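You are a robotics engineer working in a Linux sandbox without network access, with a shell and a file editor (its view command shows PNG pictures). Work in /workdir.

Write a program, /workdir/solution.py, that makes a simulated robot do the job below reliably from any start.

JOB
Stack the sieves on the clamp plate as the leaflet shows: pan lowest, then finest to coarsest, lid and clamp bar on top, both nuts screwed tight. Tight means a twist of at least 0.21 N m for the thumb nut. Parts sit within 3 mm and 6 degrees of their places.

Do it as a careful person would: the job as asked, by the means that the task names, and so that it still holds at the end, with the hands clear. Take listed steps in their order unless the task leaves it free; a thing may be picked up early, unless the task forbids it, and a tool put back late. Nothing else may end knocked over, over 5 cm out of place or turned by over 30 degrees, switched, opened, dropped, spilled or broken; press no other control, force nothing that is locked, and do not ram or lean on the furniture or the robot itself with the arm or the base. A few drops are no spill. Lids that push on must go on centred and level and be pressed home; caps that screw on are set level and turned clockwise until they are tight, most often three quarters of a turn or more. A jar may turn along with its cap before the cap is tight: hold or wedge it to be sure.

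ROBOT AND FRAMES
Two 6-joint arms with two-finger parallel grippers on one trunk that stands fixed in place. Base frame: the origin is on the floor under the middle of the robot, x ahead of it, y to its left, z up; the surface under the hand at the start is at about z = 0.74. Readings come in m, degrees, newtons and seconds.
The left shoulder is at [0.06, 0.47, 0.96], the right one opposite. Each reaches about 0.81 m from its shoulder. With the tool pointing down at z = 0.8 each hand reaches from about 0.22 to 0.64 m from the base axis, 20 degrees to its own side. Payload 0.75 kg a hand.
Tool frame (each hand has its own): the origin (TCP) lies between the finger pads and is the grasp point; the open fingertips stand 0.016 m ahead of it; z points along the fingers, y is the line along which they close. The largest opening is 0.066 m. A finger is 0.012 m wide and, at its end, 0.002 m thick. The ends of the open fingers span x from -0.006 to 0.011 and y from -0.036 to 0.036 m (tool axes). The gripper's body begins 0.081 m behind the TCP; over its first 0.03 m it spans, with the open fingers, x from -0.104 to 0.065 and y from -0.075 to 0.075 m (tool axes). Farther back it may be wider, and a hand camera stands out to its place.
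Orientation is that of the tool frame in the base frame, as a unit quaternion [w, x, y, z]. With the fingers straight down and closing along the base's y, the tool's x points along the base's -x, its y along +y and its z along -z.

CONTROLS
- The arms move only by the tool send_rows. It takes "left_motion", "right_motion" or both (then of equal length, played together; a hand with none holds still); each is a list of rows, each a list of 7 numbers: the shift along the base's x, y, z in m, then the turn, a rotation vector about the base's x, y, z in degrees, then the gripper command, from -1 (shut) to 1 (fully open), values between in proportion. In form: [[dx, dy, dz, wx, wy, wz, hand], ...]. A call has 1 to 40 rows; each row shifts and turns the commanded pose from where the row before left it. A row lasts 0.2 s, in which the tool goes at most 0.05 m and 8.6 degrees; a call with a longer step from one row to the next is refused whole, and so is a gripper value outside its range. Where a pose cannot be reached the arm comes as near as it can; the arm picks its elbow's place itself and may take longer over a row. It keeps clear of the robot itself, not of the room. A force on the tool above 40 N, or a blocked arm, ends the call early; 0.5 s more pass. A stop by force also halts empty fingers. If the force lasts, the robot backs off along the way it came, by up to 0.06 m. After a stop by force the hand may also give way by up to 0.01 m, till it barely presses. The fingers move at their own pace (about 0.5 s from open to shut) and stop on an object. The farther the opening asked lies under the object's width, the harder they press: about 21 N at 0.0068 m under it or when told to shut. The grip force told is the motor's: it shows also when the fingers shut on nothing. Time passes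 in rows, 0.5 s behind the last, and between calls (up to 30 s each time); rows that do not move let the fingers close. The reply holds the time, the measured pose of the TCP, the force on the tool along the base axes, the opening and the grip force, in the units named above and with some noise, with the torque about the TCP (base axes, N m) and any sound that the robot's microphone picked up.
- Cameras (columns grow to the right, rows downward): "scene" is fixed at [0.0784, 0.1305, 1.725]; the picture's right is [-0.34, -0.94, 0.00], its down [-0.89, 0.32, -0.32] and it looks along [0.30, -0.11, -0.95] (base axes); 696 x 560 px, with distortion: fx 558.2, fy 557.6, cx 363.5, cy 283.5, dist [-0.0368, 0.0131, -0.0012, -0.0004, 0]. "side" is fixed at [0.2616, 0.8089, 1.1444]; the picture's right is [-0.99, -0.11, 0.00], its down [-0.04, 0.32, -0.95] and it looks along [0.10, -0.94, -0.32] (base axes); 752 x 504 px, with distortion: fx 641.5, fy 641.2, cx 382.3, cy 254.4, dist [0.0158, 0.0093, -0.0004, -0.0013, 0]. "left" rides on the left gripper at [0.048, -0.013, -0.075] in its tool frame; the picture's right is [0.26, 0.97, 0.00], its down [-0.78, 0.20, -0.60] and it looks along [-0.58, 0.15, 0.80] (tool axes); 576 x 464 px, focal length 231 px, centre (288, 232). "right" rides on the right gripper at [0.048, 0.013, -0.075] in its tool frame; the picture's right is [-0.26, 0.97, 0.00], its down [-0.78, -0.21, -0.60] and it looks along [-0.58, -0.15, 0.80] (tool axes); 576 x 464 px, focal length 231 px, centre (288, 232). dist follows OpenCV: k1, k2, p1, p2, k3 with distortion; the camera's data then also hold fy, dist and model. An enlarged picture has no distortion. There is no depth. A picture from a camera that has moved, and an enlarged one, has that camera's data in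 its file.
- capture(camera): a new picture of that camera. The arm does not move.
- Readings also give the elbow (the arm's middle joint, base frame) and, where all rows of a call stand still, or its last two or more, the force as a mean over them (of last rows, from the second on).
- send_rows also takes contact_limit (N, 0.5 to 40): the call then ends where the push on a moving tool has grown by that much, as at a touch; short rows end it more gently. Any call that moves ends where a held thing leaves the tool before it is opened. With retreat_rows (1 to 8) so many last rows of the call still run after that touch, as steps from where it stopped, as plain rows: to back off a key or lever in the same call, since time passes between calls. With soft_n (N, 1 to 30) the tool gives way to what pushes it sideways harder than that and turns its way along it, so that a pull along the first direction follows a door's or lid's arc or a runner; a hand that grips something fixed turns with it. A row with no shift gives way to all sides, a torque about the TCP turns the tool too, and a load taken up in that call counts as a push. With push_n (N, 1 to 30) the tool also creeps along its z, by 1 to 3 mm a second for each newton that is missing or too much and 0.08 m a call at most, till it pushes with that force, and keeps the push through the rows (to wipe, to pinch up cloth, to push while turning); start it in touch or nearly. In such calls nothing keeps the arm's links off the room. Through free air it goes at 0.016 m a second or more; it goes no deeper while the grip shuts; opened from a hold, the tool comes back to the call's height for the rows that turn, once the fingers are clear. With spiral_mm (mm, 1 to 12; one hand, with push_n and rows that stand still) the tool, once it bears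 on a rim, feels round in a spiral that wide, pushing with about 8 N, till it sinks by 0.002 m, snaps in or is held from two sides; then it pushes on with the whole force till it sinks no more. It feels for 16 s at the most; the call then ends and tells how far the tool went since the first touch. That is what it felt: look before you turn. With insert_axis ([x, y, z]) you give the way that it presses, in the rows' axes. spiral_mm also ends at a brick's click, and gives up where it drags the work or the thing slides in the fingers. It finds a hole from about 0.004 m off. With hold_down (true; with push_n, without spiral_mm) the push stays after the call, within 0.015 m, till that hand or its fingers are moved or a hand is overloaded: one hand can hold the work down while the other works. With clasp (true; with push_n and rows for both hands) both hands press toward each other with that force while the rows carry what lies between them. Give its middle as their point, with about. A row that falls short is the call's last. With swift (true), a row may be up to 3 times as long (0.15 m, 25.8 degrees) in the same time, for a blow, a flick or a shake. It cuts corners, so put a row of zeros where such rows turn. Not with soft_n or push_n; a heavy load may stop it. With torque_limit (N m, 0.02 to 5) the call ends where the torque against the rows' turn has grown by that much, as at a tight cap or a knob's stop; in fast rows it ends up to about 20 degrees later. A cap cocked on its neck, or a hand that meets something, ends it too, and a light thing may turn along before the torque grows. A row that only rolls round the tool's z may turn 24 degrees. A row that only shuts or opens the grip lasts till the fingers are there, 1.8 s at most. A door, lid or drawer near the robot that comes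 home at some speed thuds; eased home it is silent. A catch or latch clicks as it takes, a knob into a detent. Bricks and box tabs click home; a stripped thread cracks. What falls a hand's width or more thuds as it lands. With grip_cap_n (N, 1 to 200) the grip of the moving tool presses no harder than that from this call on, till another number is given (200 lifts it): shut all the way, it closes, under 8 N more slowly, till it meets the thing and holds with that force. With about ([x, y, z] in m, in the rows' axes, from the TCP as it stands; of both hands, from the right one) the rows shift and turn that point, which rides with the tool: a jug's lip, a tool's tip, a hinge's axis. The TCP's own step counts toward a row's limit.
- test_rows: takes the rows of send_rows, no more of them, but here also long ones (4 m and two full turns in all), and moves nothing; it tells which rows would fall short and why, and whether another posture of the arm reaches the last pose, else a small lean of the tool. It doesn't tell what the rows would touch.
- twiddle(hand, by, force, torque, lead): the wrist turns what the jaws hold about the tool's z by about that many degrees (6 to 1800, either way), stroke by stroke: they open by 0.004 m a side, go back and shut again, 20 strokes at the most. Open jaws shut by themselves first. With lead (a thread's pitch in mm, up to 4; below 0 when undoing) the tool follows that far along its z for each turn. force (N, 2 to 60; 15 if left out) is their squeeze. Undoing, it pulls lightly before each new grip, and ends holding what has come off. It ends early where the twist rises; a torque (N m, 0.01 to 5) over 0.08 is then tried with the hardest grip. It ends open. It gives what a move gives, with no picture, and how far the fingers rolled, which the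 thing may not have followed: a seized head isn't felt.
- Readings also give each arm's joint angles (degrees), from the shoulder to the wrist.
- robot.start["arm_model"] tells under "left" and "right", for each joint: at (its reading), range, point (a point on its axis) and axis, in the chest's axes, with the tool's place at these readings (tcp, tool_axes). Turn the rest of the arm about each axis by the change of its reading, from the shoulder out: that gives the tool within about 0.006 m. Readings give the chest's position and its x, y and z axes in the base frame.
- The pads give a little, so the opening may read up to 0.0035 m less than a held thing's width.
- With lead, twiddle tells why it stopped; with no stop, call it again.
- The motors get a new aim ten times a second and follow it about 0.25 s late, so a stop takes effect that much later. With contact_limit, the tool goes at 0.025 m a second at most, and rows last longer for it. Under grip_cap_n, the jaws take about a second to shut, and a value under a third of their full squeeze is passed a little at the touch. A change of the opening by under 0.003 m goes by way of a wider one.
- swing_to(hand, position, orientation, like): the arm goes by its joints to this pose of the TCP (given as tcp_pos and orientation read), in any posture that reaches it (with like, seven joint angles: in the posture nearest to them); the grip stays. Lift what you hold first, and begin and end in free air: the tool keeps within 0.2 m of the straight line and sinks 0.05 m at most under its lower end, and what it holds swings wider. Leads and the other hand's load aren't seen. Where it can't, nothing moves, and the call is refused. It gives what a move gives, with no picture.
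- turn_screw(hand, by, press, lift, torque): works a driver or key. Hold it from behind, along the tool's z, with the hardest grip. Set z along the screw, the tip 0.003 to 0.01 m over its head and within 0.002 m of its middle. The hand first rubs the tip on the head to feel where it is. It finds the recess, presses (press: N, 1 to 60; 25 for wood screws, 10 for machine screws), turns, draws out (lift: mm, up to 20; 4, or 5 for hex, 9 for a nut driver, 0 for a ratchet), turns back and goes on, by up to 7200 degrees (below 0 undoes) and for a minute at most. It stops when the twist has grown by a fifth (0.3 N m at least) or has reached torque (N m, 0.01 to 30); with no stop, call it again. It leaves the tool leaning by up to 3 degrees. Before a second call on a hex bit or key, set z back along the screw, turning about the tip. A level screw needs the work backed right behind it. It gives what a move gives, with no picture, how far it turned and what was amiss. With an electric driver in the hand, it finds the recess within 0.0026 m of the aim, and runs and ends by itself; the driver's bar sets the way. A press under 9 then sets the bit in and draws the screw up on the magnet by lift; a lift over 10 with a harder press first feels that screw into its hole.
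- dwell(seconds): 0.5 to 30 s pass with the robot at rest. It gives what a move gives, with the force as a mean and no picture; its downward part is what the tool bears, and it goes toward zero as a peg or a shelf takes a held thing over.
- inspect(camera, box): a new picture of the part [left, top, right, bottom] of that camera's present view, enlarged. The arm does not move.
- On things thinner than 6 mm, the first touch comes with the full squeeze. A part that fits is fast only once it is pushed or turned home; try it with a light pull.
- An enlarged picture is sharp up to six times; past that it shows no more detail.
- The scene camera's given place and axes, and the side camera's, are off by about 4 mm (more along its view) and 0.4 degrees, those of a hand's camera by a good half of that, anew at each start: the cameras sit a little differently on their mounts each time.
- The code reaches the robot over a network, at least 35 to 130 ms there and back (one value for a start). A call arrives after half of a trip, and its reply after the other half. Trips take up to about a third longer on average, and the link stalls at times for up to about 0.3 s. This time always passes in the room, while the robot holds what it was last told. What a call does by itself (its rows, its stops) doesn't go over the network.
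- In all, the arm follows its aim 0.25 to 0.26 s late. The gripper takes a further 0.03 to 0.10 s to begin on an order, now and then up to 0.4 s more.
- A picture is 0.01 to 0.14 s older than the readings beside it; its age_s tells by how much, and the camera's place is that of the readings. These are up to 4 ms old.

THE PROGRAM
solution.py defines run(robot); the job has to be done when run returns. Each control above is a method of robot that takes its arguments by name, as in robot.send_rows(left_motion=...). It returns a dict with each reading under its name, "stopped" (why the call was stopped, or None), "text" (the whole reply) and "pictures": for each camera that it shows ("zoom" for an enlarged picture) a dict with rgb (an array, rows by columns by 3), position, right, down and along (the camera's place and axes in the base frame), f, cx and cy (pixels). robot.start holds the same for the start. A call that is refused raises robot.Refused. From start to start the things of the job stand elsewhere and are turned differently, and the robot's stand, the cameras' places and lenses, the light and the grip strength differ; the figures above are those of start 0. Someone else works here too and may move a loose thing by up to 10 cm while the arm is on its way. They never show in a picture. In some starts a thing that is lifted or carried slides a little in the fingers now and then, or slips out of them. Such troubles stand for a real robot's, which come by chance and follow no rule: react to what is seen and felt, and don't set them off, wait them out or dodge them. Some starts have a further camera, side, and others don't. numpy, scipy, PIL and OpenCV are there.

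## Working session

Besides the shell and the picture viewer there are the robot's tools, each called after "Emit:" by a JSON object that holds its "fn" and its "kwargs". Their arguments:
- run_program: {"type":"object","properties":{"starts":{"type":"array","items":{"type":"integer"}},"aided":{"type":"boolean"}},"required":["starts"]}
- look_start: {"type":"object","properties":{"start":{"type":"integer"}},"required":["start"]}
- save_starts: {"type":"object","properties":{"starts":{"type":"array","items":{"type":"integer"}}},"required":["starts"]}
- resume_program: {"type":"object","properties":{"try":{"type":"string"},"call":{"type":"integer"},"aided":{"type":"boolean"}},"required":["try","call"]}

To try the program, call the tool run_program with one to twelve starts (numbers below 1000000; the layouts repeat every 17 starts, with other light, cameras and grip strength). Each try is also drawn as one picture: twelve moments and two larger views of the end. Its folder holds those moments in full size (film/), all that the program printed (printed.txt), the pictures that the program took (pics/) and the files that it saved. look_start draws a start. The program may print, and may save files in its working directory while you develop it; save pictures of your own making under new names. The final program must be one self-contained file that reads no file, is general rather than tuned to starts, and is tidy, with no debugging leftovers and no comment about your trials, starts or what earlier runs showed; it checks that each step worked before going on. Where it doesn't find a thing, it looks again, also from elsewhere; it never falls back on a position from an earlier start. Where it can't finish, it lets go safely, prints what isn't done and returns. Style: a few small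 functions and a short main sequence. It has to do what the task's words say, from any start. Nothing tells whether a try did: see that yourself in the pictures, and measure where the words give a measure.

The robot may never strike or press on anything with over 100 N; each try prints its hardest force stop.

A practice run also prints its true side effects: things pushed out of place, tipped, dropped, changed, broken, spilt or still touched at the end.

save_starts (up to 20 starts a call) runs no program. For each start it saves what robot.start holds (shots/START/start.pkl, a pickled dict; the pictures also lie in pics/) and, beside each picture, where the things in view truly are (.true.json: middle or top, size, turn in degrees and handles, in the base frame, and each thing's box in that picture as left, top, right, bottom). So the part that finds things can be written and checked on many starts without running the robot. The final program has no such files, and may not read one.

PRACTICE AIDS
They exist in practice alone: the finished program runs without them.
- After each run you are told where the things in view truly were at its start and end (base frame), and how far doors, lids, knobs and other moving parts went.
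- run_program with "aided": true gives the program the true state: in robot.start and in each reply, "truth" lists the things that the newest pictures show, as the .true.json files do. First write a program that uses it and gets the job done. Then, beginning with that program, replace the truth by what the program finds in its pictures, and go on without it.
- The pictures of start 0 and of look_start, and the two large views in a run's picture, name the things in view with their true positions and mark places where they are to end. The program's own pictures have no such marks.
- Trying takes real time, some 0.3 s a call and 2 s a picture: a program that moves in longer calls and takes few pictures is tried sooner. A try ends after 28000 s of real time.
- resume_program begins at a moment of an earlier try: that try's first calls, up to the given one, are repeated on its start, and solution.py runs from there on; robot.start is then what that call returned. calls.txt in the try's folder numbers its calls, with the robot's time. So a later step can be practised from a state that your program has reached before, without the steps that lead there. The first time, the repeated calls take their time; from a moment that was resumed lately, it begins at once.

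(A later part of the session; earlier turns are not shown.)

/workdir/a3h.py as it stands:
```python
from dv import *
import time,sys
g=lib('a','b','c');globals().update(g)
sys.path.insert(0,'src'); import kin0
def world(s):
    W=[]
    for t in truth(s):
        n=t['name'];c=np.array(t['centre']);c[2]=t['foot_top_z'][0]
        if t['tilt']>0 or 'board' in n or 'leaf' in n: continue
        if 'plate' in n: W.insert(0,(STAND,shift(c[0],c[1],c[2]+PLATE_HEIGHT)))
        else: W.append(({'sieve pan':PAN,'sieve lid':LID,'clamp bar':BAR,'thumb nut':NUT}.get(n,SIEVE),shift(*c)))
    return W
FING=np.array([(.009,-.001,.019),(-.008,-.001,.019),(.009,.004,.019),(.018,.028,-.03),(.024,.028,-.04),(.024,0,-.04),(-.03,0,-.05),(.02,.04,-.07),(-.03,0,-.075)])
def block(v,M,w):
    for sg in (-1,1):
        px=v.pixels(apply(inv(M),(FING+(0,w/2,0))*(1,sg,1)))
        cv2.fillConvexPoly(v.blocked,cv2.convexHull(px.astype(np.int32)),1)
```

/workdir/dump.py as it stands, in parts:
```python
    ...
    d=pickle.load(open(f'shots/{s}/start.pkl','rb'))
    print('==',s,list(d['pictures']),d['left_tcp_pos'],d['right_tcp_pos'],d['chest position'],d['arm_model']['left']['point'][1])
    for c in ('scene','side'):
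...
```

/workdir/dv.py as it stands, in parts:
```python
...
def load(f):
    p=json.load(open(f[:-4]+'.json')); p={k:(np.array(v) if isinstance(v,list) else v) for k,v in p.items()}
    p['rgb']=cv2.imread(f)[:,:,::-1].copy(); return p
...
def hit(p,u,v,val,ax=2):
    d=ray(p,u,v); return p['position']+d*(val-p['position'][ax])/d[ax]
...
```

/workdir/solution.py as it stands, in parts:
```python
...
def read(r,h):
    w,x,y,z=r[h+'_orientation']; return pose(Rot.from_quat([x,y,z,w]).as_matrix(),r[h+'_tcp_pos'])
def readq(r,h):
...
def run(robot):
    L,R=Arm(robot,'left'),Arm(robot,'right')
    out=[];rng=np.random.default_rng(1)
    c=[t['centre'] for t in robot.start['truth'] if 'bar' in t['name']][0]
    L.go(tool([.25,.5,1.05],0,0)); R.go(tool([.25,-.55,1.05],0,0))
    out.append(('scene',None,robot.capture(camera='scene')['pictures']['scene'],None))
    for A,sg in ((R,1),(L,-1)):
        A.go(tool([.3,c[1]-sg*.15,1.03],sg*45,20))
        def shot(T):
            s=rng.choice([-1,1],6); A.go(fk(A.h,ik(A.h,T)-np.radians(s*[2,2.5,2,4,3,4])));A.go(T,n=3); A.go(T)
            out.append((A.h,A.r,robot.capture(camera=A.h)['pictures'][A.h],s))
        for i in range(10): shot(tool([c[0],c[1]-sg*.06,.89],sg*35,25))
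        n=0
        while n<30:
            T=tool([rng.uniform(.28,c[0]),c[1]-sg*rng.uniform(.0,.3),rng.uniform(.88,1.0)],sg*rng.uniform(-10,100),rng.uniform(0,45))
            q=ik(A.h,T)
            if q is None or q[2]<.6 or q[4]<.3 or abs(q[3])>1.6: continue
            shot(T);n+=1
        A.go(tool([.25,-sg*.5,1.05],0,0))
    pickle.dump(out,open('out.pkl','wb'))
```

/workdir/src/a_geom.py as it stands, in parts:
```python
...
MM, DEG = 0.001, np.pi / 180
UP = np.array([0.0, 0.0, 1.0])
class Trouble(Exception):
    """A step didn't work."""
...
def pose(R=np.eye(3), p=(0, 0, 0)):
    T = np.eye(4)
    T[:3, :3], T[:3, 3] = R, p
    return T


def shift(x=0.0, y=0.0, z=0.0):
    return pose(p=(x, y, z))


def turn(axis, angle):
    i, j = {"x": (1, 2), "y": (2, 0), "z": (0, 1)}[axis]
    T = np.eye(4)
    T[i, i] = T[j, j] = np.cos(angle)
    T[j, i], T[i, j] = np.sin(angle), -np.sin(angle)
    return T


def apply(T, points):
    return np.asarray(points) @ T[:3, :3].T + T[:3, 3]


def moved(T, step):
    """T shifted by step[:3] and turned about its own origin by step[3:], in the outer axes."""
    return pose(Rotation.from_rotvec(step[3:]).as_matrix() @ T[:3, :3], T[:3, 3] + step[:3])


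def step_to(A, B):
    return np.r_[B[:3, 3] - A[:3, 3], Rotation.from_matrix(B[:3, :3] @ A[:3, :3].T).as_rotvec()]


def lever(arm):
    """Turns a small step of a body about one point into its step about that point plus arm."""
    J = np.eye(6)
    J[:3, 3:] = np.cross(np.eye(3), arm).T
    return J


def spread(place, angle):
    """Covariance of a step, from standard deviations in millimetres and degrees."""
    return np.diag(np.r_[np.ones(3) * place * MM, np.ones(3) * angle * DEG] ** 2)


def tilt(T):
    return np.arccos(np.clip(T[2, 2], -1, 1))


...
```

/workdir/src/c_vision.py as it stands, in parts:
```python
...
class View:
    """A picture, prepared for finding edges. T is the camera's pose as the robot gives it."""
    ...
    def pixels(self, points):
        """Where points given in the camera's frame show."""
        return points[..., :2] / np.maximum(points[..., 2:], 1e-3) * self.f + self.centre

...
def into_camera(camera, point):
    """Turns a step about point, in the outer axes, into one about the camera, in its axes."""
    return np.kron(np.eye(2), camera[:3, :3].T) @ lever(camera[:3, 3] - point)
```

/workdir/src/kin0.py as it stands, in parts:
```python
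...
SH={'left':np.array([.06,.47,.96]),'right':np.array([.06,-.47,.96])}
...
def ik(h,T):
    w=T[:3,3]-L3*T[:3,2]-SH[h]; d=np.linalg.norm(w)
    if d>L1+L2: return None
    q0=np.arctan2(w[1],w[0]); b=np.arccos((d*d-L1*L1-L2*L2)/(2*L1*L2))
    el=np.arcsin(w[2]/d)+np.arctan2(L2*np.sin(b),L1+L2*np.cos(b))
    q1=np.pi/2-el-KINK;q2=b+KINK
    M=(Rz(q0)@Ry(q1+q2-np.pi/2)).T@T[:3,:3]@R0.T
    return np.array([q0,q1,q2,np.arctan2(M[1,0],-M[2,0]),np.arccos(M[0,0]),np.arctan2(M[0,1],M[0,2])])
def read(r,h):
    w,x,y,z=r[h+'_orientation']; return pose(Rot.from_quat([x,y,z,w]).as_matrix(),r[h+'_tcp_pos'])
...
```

View /workdir/v/a.png

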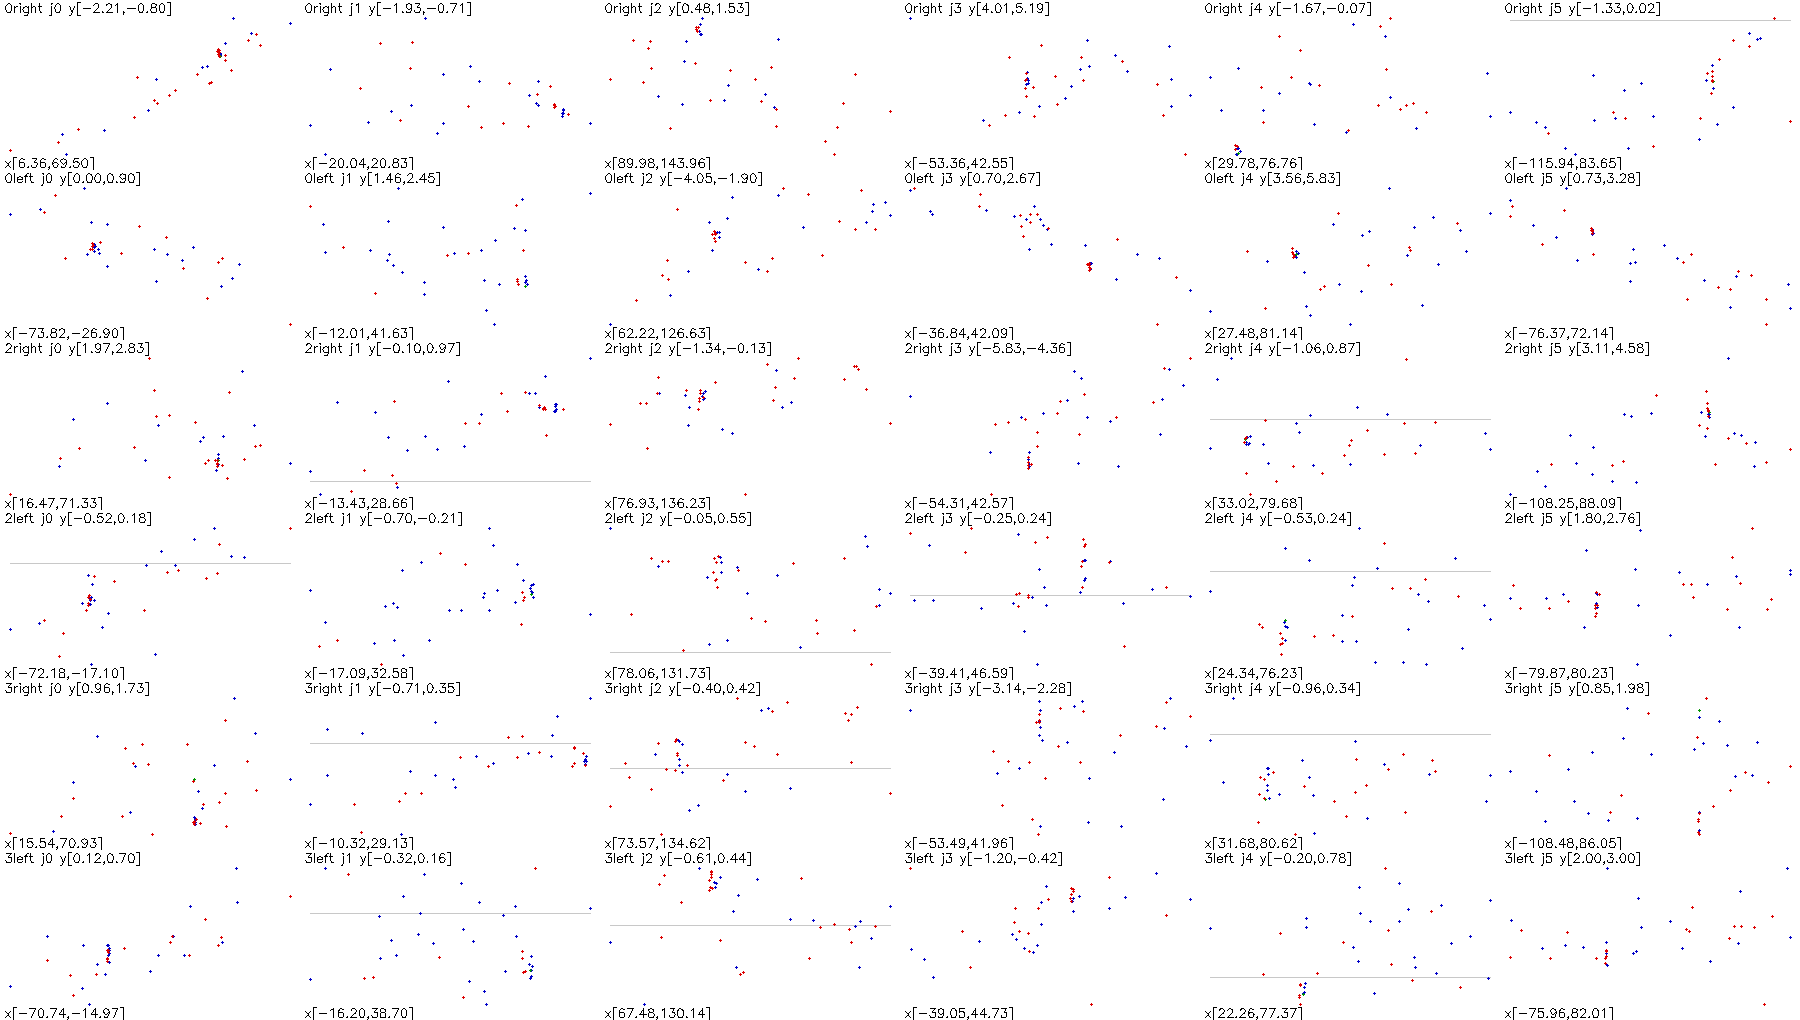

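```bash
cd /workdir; cat > a9.py <<'E'
exec(open('a3h.py').read())
from scipy.optimize import minimize
R=pickle.load(open('v/fits2.pkl','rb'))
L1,L2,L3,K=kin0.L1,kin0.L2,kin0.L3,kin0.KINK
def frames(h,q):
    F=[shift(*kin0.SH[h])]
    for S in (turn('z',q[0]),turn('y',q[1]+K-np.pi/2),shift(L1)@turn('y',q[2]-K),shift(L2)@turn('x',q[3]),turn('y',q[4]),turn('x',q[5])@shift(L3)@turn('y',np.pi/2)): F.append(F[-1]@S)
    return F
def feats(h,q):
    F=frames(h,q);p=F[-1][:3,3]
    B=[lever(p-f[:3,3])@np.kron(np.eye(2),f[:3,:3]) for f in F]
    J=np.array([B[i+1][:,3+a] for i,a in enumerate((2,1,1,0,1,2))]).T
    com=[(2,F[2][:3,3]*.35+F[3][:3,3]*.65,.8),(3,(F[3][:3,3]+F[4][:3,3])/2,.74),(6,apply(F[6],(-.02,0,-.11)),.95)]
    org=[F[i+1][:3,3] for i in range(6)]
    tau=np.array([sum(J[3:,j]@np.cross(c-org[j],-9.81*m*UP) for k,c,m in com if k>j) for j in range(6)])
    d=dict(off=J*DEG,baseP=B[0][:,:3]*MM,baseR=B[0][:,3:]*DEG,linkP=np.hstack([b[:,:3] for b in B[1:6]])*MM,linkR=np.hstack([b[:,3:] for b in B[1:6]])*DEG,toolP=B[6][:,:3]*MM,toolR=B[6][:,3:]*DEG,
      s1=np.hstack([J*np.sin(q),J*np.cos(q)])*DEG,s2=np.hstack([J*np.sin(2*q),J*np.cos(2*q)])*DEG,s4=np.hstack([J*np.sin(4*q),J*np.cos(4*q)])*DEG,sagA=(J*tau)[:,:3]*DEG*.1,sagW=(J*tau)[:,3:]*DEG,play=(J*np.tanh(tau/.03))*DEG,
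      cartR=np.hstack([np.eye(6)[:,3:]*x for x in p-[.4,0,.9]])*DEG*10,cartP=np.hstack([np.eye(6)[:,:3]*x for x in p-[.4,0,.9]])*MM*10)
    return d
sc=np.r_[[MM]*3,[DEG]*3];D=[]
for (s,h),(M,L) in R.items():
    L=L[8:];Q=[kin0.ik(h,l[0]) for l in L];Fs=[feats(h,q) for q in Q]
    y=np.concatenate([step_to(l[0],inv(l[1])@inv(M))/sc for l in L])
    Ks={k:(lambda A:A@A.T)(np.vstack([f[k]/sc[:,None] for f in Fs])) for k in Fs[0]}
    from scipy.linalg import block_diag
    Ks['vis']=block_diag(*[(lambda A:A@inv(l[2])@A.T)(inv(into_camera(inv(l[1]),l[0][:3,3]))/sc[:,None]) for l in L])
    Ks['nP']=np.diag(np.tile([1,1,1,0,0,0.],len(L)));Ks['nR']=np.diag(np.tile([0,0,0,1,1,1.],len(L)))
    D.append((y,Ks))
names=list(Ks)
def nll(x,D=D):
    t=0;gr=np.zeros(len(x))
    for y,Ks in D:
        C=sum(np.exp(2*a)*Ks[k] for a,k in zip(x,names));Ci=inv(C);al=Ci@y;t+=.5*y@al+.5*np.linalg.slogdet(C)[1];Wm=Ci-np.outer(al,al)
        gr+=[np.exp(2*a)*(Wm*Ks[k]).sum() for a,k in zip(x,names)]
    return t,gr
f=minimize(nll,np.full(len(names),-1.),jac=True,bounds=[(-6,3)]*len(names));print({k:round(float(np.exp(a)),3) for k,a in zip(names,f.x)},f.fun)
for y,Ks in D:
    C=sum(np.exp(2*a)*Ks[k] for a,k in zip(f.x,names));e=[]
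    for i in range(1,len(y)//6):
        n=6*i;e.append(y[n:n+6]-C[n:n+6,:n]@np.linalg.solve(C[:n,:n],y[:n]))
    e=np.array(e);print(norm(e[:,:3],axis=1).round(1),norm(e[10:,3:],axis=1).mean().round(2))
E
python3 a9.py
```

```text
{'off': 1.507, 'baseP': 3.912, 'baseR': 0.298, 'linkP': 0.205, 'linkR': 0.014, 'toolP': 0.757, 'toolR': 0.107, 's1': 0.011, 's2': 0.003, 's4': 0.002, 'sagA': 0.002, 'sagW': 0.02, 'play': 0.005, 'cartR': 0.017, 'cartP': 0.074, 'vis': 0.846, 'nP': 0.132, 'nR': 0.015} -1688.1605368583416
[0.4 2.2 0.7 1.7 0.6 0.3 0.6 1.2 0.3 0.3 0.6 0.8 0.4 0.6 0.2 0.4 0.2 0.3 0.6 0.5 0.2 0.7 0.4 0.2 0.5 0.5 0.2 0.2 0.3 0.5 0.7] 0.08
[0.5 3.4 3.1 1.1 0.5 0.4 0.2 0.2 0.8 0.9 0.6 0.6 0.1 0.3 1.2 0.6 0.4 0.2 0.4 0.4 0.2 0.7 0.7 0.4 0.8 0.8 0.2 0.5 0.3 0.5 0.7] 0.09
[0.3 0.6 0.4 1.3 0.8 3.4 0.2 0.2 0.4 0.4 0.6 0.4 0.3 0.4 0.3 0.6 0.2 0.6 0.7 0.4 0.1 0.3 0.9 0.6 0.3 0.2 0.4 0.3 0.4 0.3 0.7] 0.08
[0.3 1.6 0.5 0.8 0.7 1.  0.6 0.3 1.4 0.6 0.3 0.4 0.4 0.5 0.4 0.4 0.9 0.3 0.1 0.3 0.3 0.3 1.2 0.4 0.2 1.1 0.2 0.8 0.3 0.4 1.2] 0.1
[0.3 1.4 0.2 0.8 0.6 1.5 1.2 0.4 0.8 0.4 0.3 0.5 0.5 0.6 0.2 1.  0.4 0.4 1.5 0.3 0.6 0.5 1.7 0.6 0.8 0.5 0.4 0.3 0.6 0.9 0.3] 0.12
[0.2 2.5 0.6 0.5 0.2 1.2 0.6 0.6 1.1 0.5 0.6 0.7 0.2 0.8 0.2 0.6 0.4 0.5 0.3 0.6 0.6 0.5 0.1 0.6 0.3 0.3 0.3 0.9 0.6 0.1 1.2] 0.09
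```

```bash
cd /workdir; python3 - <<'E'
from dv import *
p=load('runs/002_start0/pics/000_side.png');q=load('runs/002_start0/pics/002_scene.png')
for z in (.80,.82,.835,.85): print(z,hit(p,489,187,z),hit(p,557,503,z),hit(q,42,515,z),hit(q,690,290,z))
print(hit(q,40,478,.74),hit(q,660,262,.74),hit(q,5,105,.74))
E
python3 - <<'E'
s=open('/workdir/src/a_geom.py').read()
s=s.replace('''    T = np.eye(4)
    T[i, i] = T[j, j] = np.cos(angle)
    T[j, i], T[i, j] = np.sin(angle), -np.sin(angle)
''','''    T = np.tile(np.eye(4), np.shape(angle) + (1, 1))
    T[..., i, i] = T[..., j, j] = np.cos(angle)
    T[..., j, i], T[..., i, j] = np.sin(angle), -np.sin(angle)
''')
s+='''

def untwisted(T):
    """T with the same place and axis, but no turn about that axis."""
    return moved(pose(p=T[:3, 3]), np.r_[0, 0, 0, np.cross(UP, T[:3, 2]) / np.sinc(tilt(T) / np.pi)])


def line(A, B, pace=1.0):
    """Poses, one a row, on the straight way from A to B."""
    step = step_to(A, B)
    count = int(max(norm(step[:3]) / 0.02, norm(step[3:]) / (5 * DEG)) / pace) + 1
    share = np.linspace(0, 1, count + 1)[1:, None]
    path = np.tile(A, (count, 1, 1))
    path[:, :3, :3] = Rotation.from_rotvec(share * step[3:]).as_matrix() @ A[:3, :3]
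    path[:, :3, 3] += share * step[:3]
    return path
'''
open('/workdir/src/a_geom.py','w').write(s)
s=open('/workdir/src/b_shapes.py').read()
s+='''

def distance(points, things):
    """Each point's distance from the nearest of the things, below zero inside."""
    nearest = np.full(points.shape[:-1], 1.0)
    for shape, T in things:
        local = apply(inv(T), points)
        for x, y, low, high, a, b in shape.solids:
            p = np.abs(local - (x, y, (low + high) / 2))
            sideways = [np.hypot(p[..., 0], p[..., 1]) - a] if b is None else [p[..., 0] - a, p[..., 1] - b]
            d = np.array(sideways + [p[..., 2] - (high - low) / 2])
            nearest = np.minimum(nearest, norm(np.maximum(d, 0), axis=0) + np.minimum(d.max(0), 0))
    return nearest


def hull(shape):
    """Points on the outer edges of a thing."""
    _, _, _, high, a, b = shape.solids[0]
    if b is None:
        ring = [(a * np.cos(t), a * np.sin(t)) for t in np.arange(20) * np.pi / 10]
    else:
        ring = list(itertools.product((-a, 0, a), np.linspace(-b, b, 11)))
    return np.array([(x, y, z) for x, y in ring for z in (0, high)])


# In the tool's frame: the middle of the fingertips; in millimetres, one shut finger's two long edges,
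# its corners with some room to spare, and balls (x, y, z, radius) that fill the finger and the hand.
TIPS = np.array([0.0025, 0.0, 0.015])
FINGER_EDGES = [(7.9, 2.5, 17.7), (17.2, 22.1, -27.8), (-2.3, 0.2, 16.2), (-25.5, 6.6, -48.2)]
FINGER_CORNERS = ([(9, -1, 18), (-4, -1, 18), (9, 3.5, 18), (19, 24, -28), (19, 3, -28), (-29, 5, -50)],
                  [(x, y, z) for x, z in ((18, -34), (24, -38), (26, -45), (19, -70), (-28, -50)) for y in (5, 26)])
FINGER_BALLS = [(0, 2, 13.5, 3), (5.5, 2, 13.5, 3), (-3, 4.5, 5, 4), (6.5, 4.5, 5, 4), (-6, 8, -8, 6), (7, 8, -8, 6),
                (-9, 12, -24, 9), (8, 12, -24, 9), (-15, 16, -45, 12), (14, 16, -45, 12), (0, 18, -68, 20)]
HAND_BALLS = ([(x, y, -93, 14) for x in (-10, 16) for y in range(-63, 64, 21)]
              + [(-5, 0, -122, 34), (0, 0, -160, 34), (0, 0, -200, 38), (-80, 0, -110, 32), (-45, 0, -125, 18)])


def both_fingers(points, width):
    one = np.array(points) * MM
    one[:, 1] += width / 2
    other = one.copy()
    other[:, 1] *= -1
    return np.array([one, other])
'''
open('/workdir/src/b_shapes.py','w').write(s)
E
cat > src/d_arm.py <<'E'
# ---------------------------------------------------------------- the arms

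UPPER_ARM, FOREARM, HAND, KINK = 0.30585, 0.3, 0.19974, 0.19595
WIDEST = 0.066
# The joint ranges that are used: clear of the stops, of a straight elbow and of a straight wrist.
LOWEST, HIGHEST = np.array([[-120, -70, 30, -160, 12, -165], [120, 66, 168, 160, 120, 165]]) * DEG
# How far the joints' zeros, the shoulder's pose and the hand's pose may be from what the readings assume.
ERROR_SIZES = np.r_[[2.2 * DEG] * 6, [7 * MM] * 3, [0.5 * DEG] * 3, [0.8 * MM] * 3, [0.2 * DEG] * 3]


def links(q):
    """The frames of an arm's six links from its shoulder; the last one is the tool's."""
    a, b, c, d, e, f = np.moveaxis(q, -1, 0)
    steps = (turn("z", a), turn("y", b + KINK - np.pi / 2), shift(UPPER_ARM) @ turn("y", c - KINK),
             shift(FOREARM) @ turn("x", d), turn("y", e), turn("x", f) @ shift(HAND) @ turn("y", np.pi / 2))
    return list(itertools.accumulate(steps, np.matmul))


def solve(T):
    """The joint angles for tool poses from the shoulder; the elbow is straight where they are too far."""
    wrist = T[..., :3, 3] - HAND * T[..., :3, 2]
    far = norm(wrist, axis=-1)
    bend = np.arccos(np.clip((far ** 2 - UPPER_ARM ** 2 - FOREARM ** 2) / (2 * UPPER_ARM * FOREARM), -1, 1))
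    rise = np.arcsin(wrist[..., 2] / far) + np.arctan2(FOREARM * np.sin(bend), UPPER_ARM + FOREARM * np.cos(bend))
    waist = np.arctan2(wrist[..., 1], wrist[..., 0])
    W = turn("y", rise - bend) @ turn("z", -waist) @ T @ turn("y", -np.pi / 2)
    return np.stack([waist, np.pi / 2 - rise - KINK, bend + KINK, np.arctan2(W[..., 1, 0], -W[..., 2, 0]),
                     np.arccos(np.clip(W[..., 0, 0], -1, 1)), np.arctan2(W[..., 0, 1], W[..., 0, 2])], axis=-1)


def jacobian(q):
    frames = links(q)
    return np.array([lever(frames[-1][:3, 3] - F[:3, 3])[:, 3:] @ F[:3, axis]
                     for F, axis in zip(frames, (2, 1, 1, 0, 1, 2))]).T


def friction(q):
    """About how far each joint trails its command."""
    reach = norm(links(q)[-1][:2, 3])
    return np.array([0.13, max(2.0 * reach - 0.2, 0.4), 0.4, 0.15, 0.15, 0.08]) * DEG


def hand_at(point, heading, lean):
    """The tool with its fingertips at point, pointing down and, by lean, toward heading."""
    return pose(p=point) @ turn("z", heading) @ turn("y", np.pi - lean) @ pose(p=-TIPS)


class Arm:
    """An arm that is moved by true poses: it learns how its readings err and how its joints trail."""

    def __init__(self, robot, name):
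        self.robot, self.name, self.side = robot, name, 1 if name == "left" else -1
        start = robot.start
        self.shoulder = pose(p=np.add(start["chest position"], start["arm_model"][name]["point"][1]))
        self.errors, self.error_cov, self.sightings = np.zeros(18), np.diag(ERROR_SIZES ** 2), []
        self.sag, self.bias, self.sense = np.zeros(6), np.zeros(6), np.zeros(6)
        self.opening, self.part, self.hold = WIDEST, None, None
        self.note(start)
        self.command = links(self.q)[-1]
        self.mount = self.given_mount = inv(self.shoulder @ self.command) @ View(start["pictures"][name]).T

    def note(self, reply):
        R = Rotation.from_quat(np.roll(reply[self.name + "_orientation"], -1)).as_matrix()
        self.q = solve(inv(self.shoulder) @ pose(R, reply[self.name + "_tcp_pos"]))
        self.width, self.reply = reply[self.name + "_width"], reply

    def ends(self):
        return moved(self.shoulder, self.errors[6:12]), moved(np.eye(4), self.errors[12:] + self.sag)

    def tool(self, q=None):
        """The tool's true pose at these readings, or now."""
        base, tip = self.ends()
        return base @ links((self.q if q is None else q) + self.errors[:6])[-1] @ tip

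    def joints(self, T):
        """The readings at which the tool truly is at T."""
        base, tip = self.ends()
        return solve(inv(base) @ T @ inv(tip)) - self.errors[:6]

    def leeway(self, T):
        """How far the joints are from the ends of their ranges at these poses."""
        q = self.joints(T)
        return np.minimum(np.minimum(q, q + self.errors[:6]) - LOWEST, HIGHEST - q).min(-1)

    def clearance(self, T, things, width, load=None):
        """The gap between the things and the hand at each pose; load: more points, in the tool's frame."""
        camera = np.array([55, -15 * self.side, -85, 14])
        balls = np.vstack([*both_fingers(FINGER_BALLS, width), np.vstack([HAND_BALLS, camera]) * MM])
        if load is not None:
            balls = np.vstack([balls, np.c_[load, np.zeros(len(load))]])
        points = balls[:, :3] @ np.swapaxes(T[..., :3, :3], -1, -2) + T[..., None, :3, 3]
        return (distance(points, things) - balls[:, 3]).min(-1)

    def error_effect(self, q):
        """How the errors move the hand's camera, as a step in its own frame."""
        T = self.tool(q)
        J = np.hstack([jacobian(q + self.errors[:6]), lever(T[:3, 3] - self.shoulder[:3, 3]),
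                       np.kron(np.eye(2), T[:3, :3])])
        return into_camera(T @ self.mount, T[:3, 3]) @ J

    def learn(self, found):
        """Takes in a fit of the fixed things. What the errors don't explain is kept as the present sag."""
        self.sag, noise = np.zeros(6), inv(found.info + inv(spread(50, 20)))
        self.sightings.append((self.q, found.T, noise))
        for _ in range(3):
            info, pull = np.diag(ERROR_SIZES ** -2.0), -self.errors / ERROR_SIZES ** 2
            for q, T, noise in self.sightings:
                J, miss = self.error_effect(q), step_to(np.eye(4), inv(T @ self.tool(q) @ self.mount))
                weight = inv(noise + J[:, 12:] @ SAG @ J[:, 12:].T)
                trust = 1 / (1 + miss @ weight @ miss / 30) if len(self.sightings) > 6 else 1
                info, pull = info + trust * J.T @ weight @ J, pull + trust * J.T @ weight @ miss
            self.error_cov = inv(info)
            self.errors = self.errors + self.error_cov @ pull
        self.sag = SAG @ J[:, 12:].T @ weight @ miss

    def picture(self, box=None):
        """What the hand's camera shows, or that part of it, with the fingers blocked out."""
        reply = self.robot.inspect(camera=self.name, box=box) if box else self.robot.capture(camera=self.name)
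        view = View(reply["pictures"]["zoom" if box else self.name])
        self.q = solve(inv(self.shoulder) @ view.T @ inv(self.given_mount))
        for piece in FINGER_CORNERS:
            for corners in view.pixels(apply(inv(self.mount), both_fingers(piece, self.width))):
                cv2.fillConvexPoly(view.blocked, cv2.convexHull(corners.astype(np.int32)), 1)
        return view

    def send(self, commands, **options):
        """Sends commanded poses as rows, more of them where a step is too long."""
        rows = []
        for T in commands:
            step, self.command = step_to(self.command, T), T
            count = int(max(norm(step[:3]) / 0.048, norm(step[3:]) / (8.4 * DEG))) + 1
            rows += [np.r_[step[:3] / count, step[3:] / count / DEG, 2 * self.opening / WIDEST - 1].tolist()] * count
        for first in range(0, len(rows), 40):
            self.note(self.robot.send_rows(**{self.name + "_motion": rows[first:first + 40]}, **options))
            if self.reply["stopped"]:
                self.command = links(self.q)[-1]
                raise Trouble(f"the {self.name} arm stopped: {self.reply['stopped']}")

    def follow(self, path, free=True, **options):
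        """Goes along true poses, leading each joint by its friction. Free moves teach the rest of its lag."""
        targets = self.joints(np.asarray(path))
        commands, last, before = [], self.q, self.q
        for q in targets:
            going = np.abs(q - last) > 0.04 * DEG
            self.sense, last = np.where(going, np.sign(q - last), self.sense), np.where(going, q, last)
            commands.append(moved(links(q + self.sense * friction(q))[-1], self.bias))
        self.send(commands + commands[-1:], **options)
        if free:
            miss = step_to(links(self.q)[-1], links(targets[-1])[-1])
            self.bias = np.clip(self.bias + miss, -BIAS_LIMIT, BIAS_LIMIT)

    def move(self, T, pace=0.5, **options):
        self.follow(line(self.tool(), T, pace), **options)

    def settle(self, T, point=TIPS, within=0.6 * MM):
        """Moves to T until that point of the tool is on its spot; tells how far off it is sideways."""
        for _ in range(10):
            self.move(T)
            off = apply(self.tool(), point) - apply(T, point)
            if norm(off[:2]) < within and abs(off[2]) < 2 * within:
                break
        return norm(off[:2])

    def grip(self, opening, **options):
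        self.opening = opening
        self.send([self.command] * 3, **options)


SAG = spread(0.35, 0.08)
BIAS_LIMIT = np.r_[[0.02] * 3, [4 * DEG] * 3]
E
cat > build.sh <<'E'
#!/bin/bash
# build.sh [extra files]: join the sources into solution.py
cd /workdir; python3 - "$@" <<'P'
import glob,sys
fs=sorted(glob.glob('src/[a-y]_*.py'))+sys.argv[1:]
open('solution.py','w').write('\n\n'.join(open(f).read().rstrip('\n')+'\n' for f in fs))
compile(open('solution.py').read(),'solution.py','exec')
P
E
chmod +x build.sh
cat > t1.py <<'E'
def run(robot):
    import pickle
    np.set_printoptions(suppress=True,linewidth=200,precision=1)
    L,R=Arm(robot,'left'),Arm(robot,'right')
    L.move(hand_at((.25,.5,1.05),0,0),1.5)
    rng=np.random.default_rng(0);log=[]
    for p,hd,ln in (((.45,-.2,.86),10,30),((.50,-.07,1.0),45,35),((.60,-.25,.84),20,35)):
        T0=hand_at(p,hd*DEG,ln*DEG);U=R.tool();U[2,3]=1.03;R.move(U,1);U=T0.copy();U[2,3]=1.03;R.move(U,1);R.move(T0,1)
        for k in range(6):
            T=moved(T0,rng.normal(size=6)*np.r_[[3*MM]*3,[DEG]*3])
            for tgt in (T,shift(z=-.012)@T):
              o=[]
              for i in range(6 if tgt is T else 2):
                q0=R.q;R.move(tgt);o.append(turn('z',-R.q[0])[:3,:3]@step_to(tgt,R.tool())[:3]/MM);log.append((q0,R.q,solve(R.command),R.joints(tgt),R.sense))
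              print(*o,end=' | ',file=open('log.txt','a'))
            print(file=open('log.txt','a'))
    pickle.dump(log,open('out.pkl','wb'))
E
./build.sh t1.py
```

```text
0.8 [ 0.1725 -0.7324  0.8   ] [0.1715 0.3849 0.8   ] [0.1893 0.6146 0.8   ] [ 0.171 -0.508  0.8  ]
0.82 [ 0.1777 -0.6429  0.82  ] [0.1767 0.4096 0.82  ] [0.1869 0.6042 0.82  ] [ 0.169  -0.4942  0.82  ]
0.835 [ 0.1816 -0.5757  0.835 ] [0.1806 0.428  0.835 ] [0.1851 0.5963 0.835 ] [ 0.1675 -0.4839  0.835 ]
0.85 [ 0.1855 -0.5086  0.85  ] [0.1845 0.4465 0.85  ] [0.1833 0.5885 0.85  ] [ 0.166  -0.4735  0.85  ]
[0.2549 0.6398 0.74  ] [ 0.2451 -0.5249  0.74  ] [1.0199 0.5887 0.74  ]
```

Emit:
{"fn": "run_program", "kwargs": {"starts": [1,2], "aided": true}}

```text
start 1: the program ran to its end; ended at 175 s after 154 calls; force stops 0; side effects: none; picture: runs/007_start1/film.png
truly, at the start (base frame, m): sieve pan middle [0.413, 0.101, 0.766], turned -26.0 degrees; finest sieve middle [0.553, -0.327, 0.766], turned -142.0 degrees; fine sieve middle [0.391, -0.194, 0.766], turned 78.0 degrees; medium sieve middle [0.294, 0.087, 0.763], turned 73.0 degrees; coarse sieve middle [0.519, -0.209, 0.766], turned 57.0 degrees; coarsest sieve middle [0.542, 0.091, 0.766], turned 17.0 degrees; sieve lid middle [0.507, 0.247, 0.764], turned 17.0 degrees; clamp bar middle [0.362, -0.045, 0.763], turned -90.0 degrees; thumb nut middle [0.3, -0.22, 0.75], turned 153.0 degrees; thumb nut middle [0.406, -0.38, 0.748], turned 46.0 degrees; sieve clamp plate middle [0.487, -0.045, 0.851], turned -90.0 degrees; sieve kit board middle [0.457, -0.045, 0.749], turned -90.0 degrees; sieve leaflet middle [0.745, 0.034, 0.873], turned -82.0 degrees
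truly, at the end (base frame, m): sieve pan middle [0.413, 0.101, 0.766], turned -26.0 degrees; finest sieve middle [0.553, -0.327, 0.766], turned -142.0 degrees; fine sieve middle [0.391, -0.194, 0.766], turned 78.0 degrees; medium sieve middle [0.294, 0.087, 0.763], turned 73.0 degrees; coarse sieve middle [0.519, -0.209, 0.766], turned 57.0 degrees; coarsest sieve middle [0.542, 0.091, 0.766], turned 17.0 degrees; sieve lid middle [0.507, 0.247, 0.764], turned 17.0 degrees; clamp bar middle [0.362, -0.045, 0.763], turned -90.0 degrees; thumb nut middle [0.3, -0.22, 0.75], turned 153.0 degrees; thumb nut middle [0.406, -0.38, 0.748], turned 46.0 degrees; sieve clamp plate middle [0.487, -0.045, 0.851], turned -90.0 degrees; sieve kit board middle [0.457, -0.045, 0.749], turned -90.0 degrees; sieve leaflet middle [0.745, 0.034, 0.873], turned -82.0 degrees

start 2: the program ran to its end; ended at 168 s after 154 calls; force stops 0; side effects: none; picture: runs/007_start2/film.png
truly, at the start (base frame, m): sieve pan middle [0.372, 0.145, 0.766], turned -90.0 degrees; finest sieve middle [0.483, -0.328, 0.762], turned 179.0 degrees; fine sieve middle [0.372, -0.135, 0.766], turned -90.0 degrees; medium sieve middle [0.385, 0.293, 0.766], turned -14.0 degrees; coarse sieve middle [0.56, -0.14, 0.766], turned -111.0 degrees; coarsest sieve middle [0.487, 0.145, 0.766], turned -90.0 degrees; sieve lid middle [0.522, 0.305, 0.764], turned 144.0 degrees; clamp bar middle [0.362, 0.005, 0.763], turned -90.0 degrees; thumb nut middle [0.289, 0.085, 0.748], turned 63.0 degrees; thumb nut middle [0.277, -0.197, 0.748], turned -43.0 degrees; sieve clamp plate middle [0.487, 0.005, 0.851], turned -90.0 degrees; sieve kit board middle [0.457, 0.005, 0.749], turned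 -90.0 degrees
truly, at the end (base frame, m): sieve pan middle [0.372, 0.145, 0.766], turned -90.0 degrees; finest sieve middle [0.483, -0.328, 0.762], turned 179.0 degrees; fine sieve middle [0.372, -0.135, 0.766], turned -90.0 degrees; medium sieve middle [0.385, 0.293, 0.766], turned -14.0 degrees; coarse sieve middle [0.56, -0.14, 0.766], turned -111.0 degrees; coarsest sieve middle [0.487, 0.145, 0.766], turned -90.0 degrees; sieve lid middle [0.522, 0.305, 0.764], turned 144.0 degrees; clamp bar middle [0.362, 0.005, 0.763], turned -90.0 degrees; thumb nut middle [0.289, 0.085, 0.748], turned 63.0 degrees; thumb nut middle [0.277, -0.197, 0.748], turned -43.0 degrees; sieve clamp plate middle [0.487, 0.005, 0.851], turned -90.0 degrees; sieve kit board middle [0.457, 0.005, 0.749], turned -90.0 degrees; sieve leaflet middle [0.773, 0.045, 0.873], turned -76.0 degrees
```

```bash
cd /workdir; cat runs/007_start[12]/log.txt | sed 's/  */ /g; s/\[ /[/g' | awk 'NR%2'
```

```text
[0.3 -1.2 -1.5] [0.4 0.3 1.8] [-0.5 0.1 0.6] [-0.3 0.3 -0.5] [0.6 -1.1 0.1] [-0.5 0.8 -0.4] | [-1. 0.4 -1. ] [1.6 0.9 1.4] | 
[0.9 0.8 -1.4] [-0.9 0.5 -0.2] [0.8 -1.3 0.5] [0.4 0.7 1.8] [-0.8 -0.8 -0.7] [-0.4 -0.2 -1.2] | [0.9 0.6 0.6] [-0.5 0.2 -0.1] | 
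[0.9 0.7 -0. ] [0.6 -0.9 0.2] [-1. -0.1 -0.8] [1.4 -0.5 1.6] [0.7 0.8 -0. ] [-0.8 -0.2 -0.3] | [-0.7 1.1 -1.8] [0.3 -1.5 -1.4] | 
[0.6 -0.5 0.3] [-0.9 -0.8 0.3] [0.5 0.3 -0.3] [-0.7 -0.7 1. ] [1.5 0.7 -1. ] [-2.9 1.7 0.3] | [0.2 -0.7 -2.5] [1.6 1.8 3.5] | 
[1.2 0.1 2.1] [-2. 0.7 0.9] [1.5 -1.4 -3.1] [0.6 0.3 4.1] [-1.6 0.2 -3.6] [1.7 0.8 -0.4] | [-1.4 -0.4 3.7] [-1. -1.2 -4.1] | 
[-0.6 1. 2.1] [-0.4 -0. 0.9] [0.4 1. -1.7] [-0.5 0.4 2.9] [0.9 -1.5 -2.4] [0.6 -0.2 2.2] | [-0.8 -0.4 -0.7] [-0.6 2.1 -0.9] | 
[0.2 0. 0.1] [0.1 -0.2 -0.2] [-0.3 -0.2 2.5] [-0.7 -0.2 -2.4] [2.6 -1.1 2.2] [0.3 -0. 1. ] | [-3.1 1.1 -2.4] [-0.3 -0.3 -1.6] | 
[0.8 -0.1 3.1] [-1.4 0.2 -2.4] [1.6 -0.9 1.5] [-0. 0.7 1.1] [-1.4 -0.8 -5.3] [2.3 0.3 3.8] | [-1.4 0.8 -0.6] [-0.3 -1.5 -1.3] | 
[-0. 0.5 -0.8] [0.7 0.4 0.9] [0.9 -1.7 1.2] [-1.3 1.3 -1.7] [0.6 -0.4 0.1] [-0.1 -0.6 0.2] | [-0.1 0.9 -1. ] [1.8 0.8 1.8] | 
[0.9 -1.2 0. ] [0.5 1.1 -0.9] [-0.2 -0.5 -0.1] [-0.6 0.1 -0.2] [-0.2 0.2 0.7] [1.4 -0.2 0.8] | [-1.7 -0.7 0.6] [0.8 0.7 0.2] | 
[0.4 0.4 0.4] [0.4 0.2 0.5] [0.4 0.8 0.7] [-1.7 -0.6 -1.4] [0.9 -0.3 -0.1] [0.7 0.3 0.1] | [-2.9 1.1 -0.3] [1.4 -1.5 0.6] | 
[0.8 1.1 0.4] [-1.4 0.1 -0.2] [0.1 0.1 0.2] [-1.4 -0.2 -0.8] [2.1 0.3 0.7] [-1.2 -0.6 -0.7] | [-1.1 0.5 -0.9] [-0.1 -1.3 -0. ] | 
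[-0.1 0.8 -0.9] [-0.3 0.6 0.1] [0.7 -0.4 -0.1] [0.1 0.6 -2. ] [0.1 0.3 3. ] [0. -1. -2.7] | [-1.3 0.1 -0.4] [1.4 1.2 0.7] | 
[0.1 -0.8 3.1] [-1.1 -0.2 -2.5] [0. -0.6 -0.6] [-0.3 1. 2.1] [0.3 -0.4 -2.7] [0.3 -0.7 3.4] | [-1.3 2.2 -3.3] [0.6 -0.4 -0.7] | 
[1.1 1.3 -0.7] [-0.8 -1.3 0.4] [-0.5 0.6 -2.4] [1.1 -0. 2.6] [-0.6 -0.9 -1. ] [0.6 1.2 0.3] | [-0.3 0.9 -1.7] [1.3 -1.6 1.8] | 
[1.5 0.6 -0.5] [-0.9 0.4 -0.9] [1.9 -0.3 3.8] [-1. -0.1 -3.8] [2.1 -0.8 3.1] [-1.8 0.7 -1.6] | [-0.8 0. -0.9] [-0.7 -0.3 -2.5] | 
[0.6 1.4 2.3] [-0.9 -0.4 -3.2] [-0.7 0.1 0.5] [0.1 0.8 0.8] [0.1 -0.8 -0.4] [1. -0.6 0.9] | [-1.2 -0.8 -0.9] [0.2 0.2 0.5] | 
[2.7 0.8 3.3] [-0.8 -0.5 0.4] [-0.8 -0.1 -1.1] [-0.3 0.2 -0.6] [1.6 0.2 1.6] [-0.9 0.4 0.2] | [-2. -0.7 -3.6] [1. 0. 1.1] | 
```

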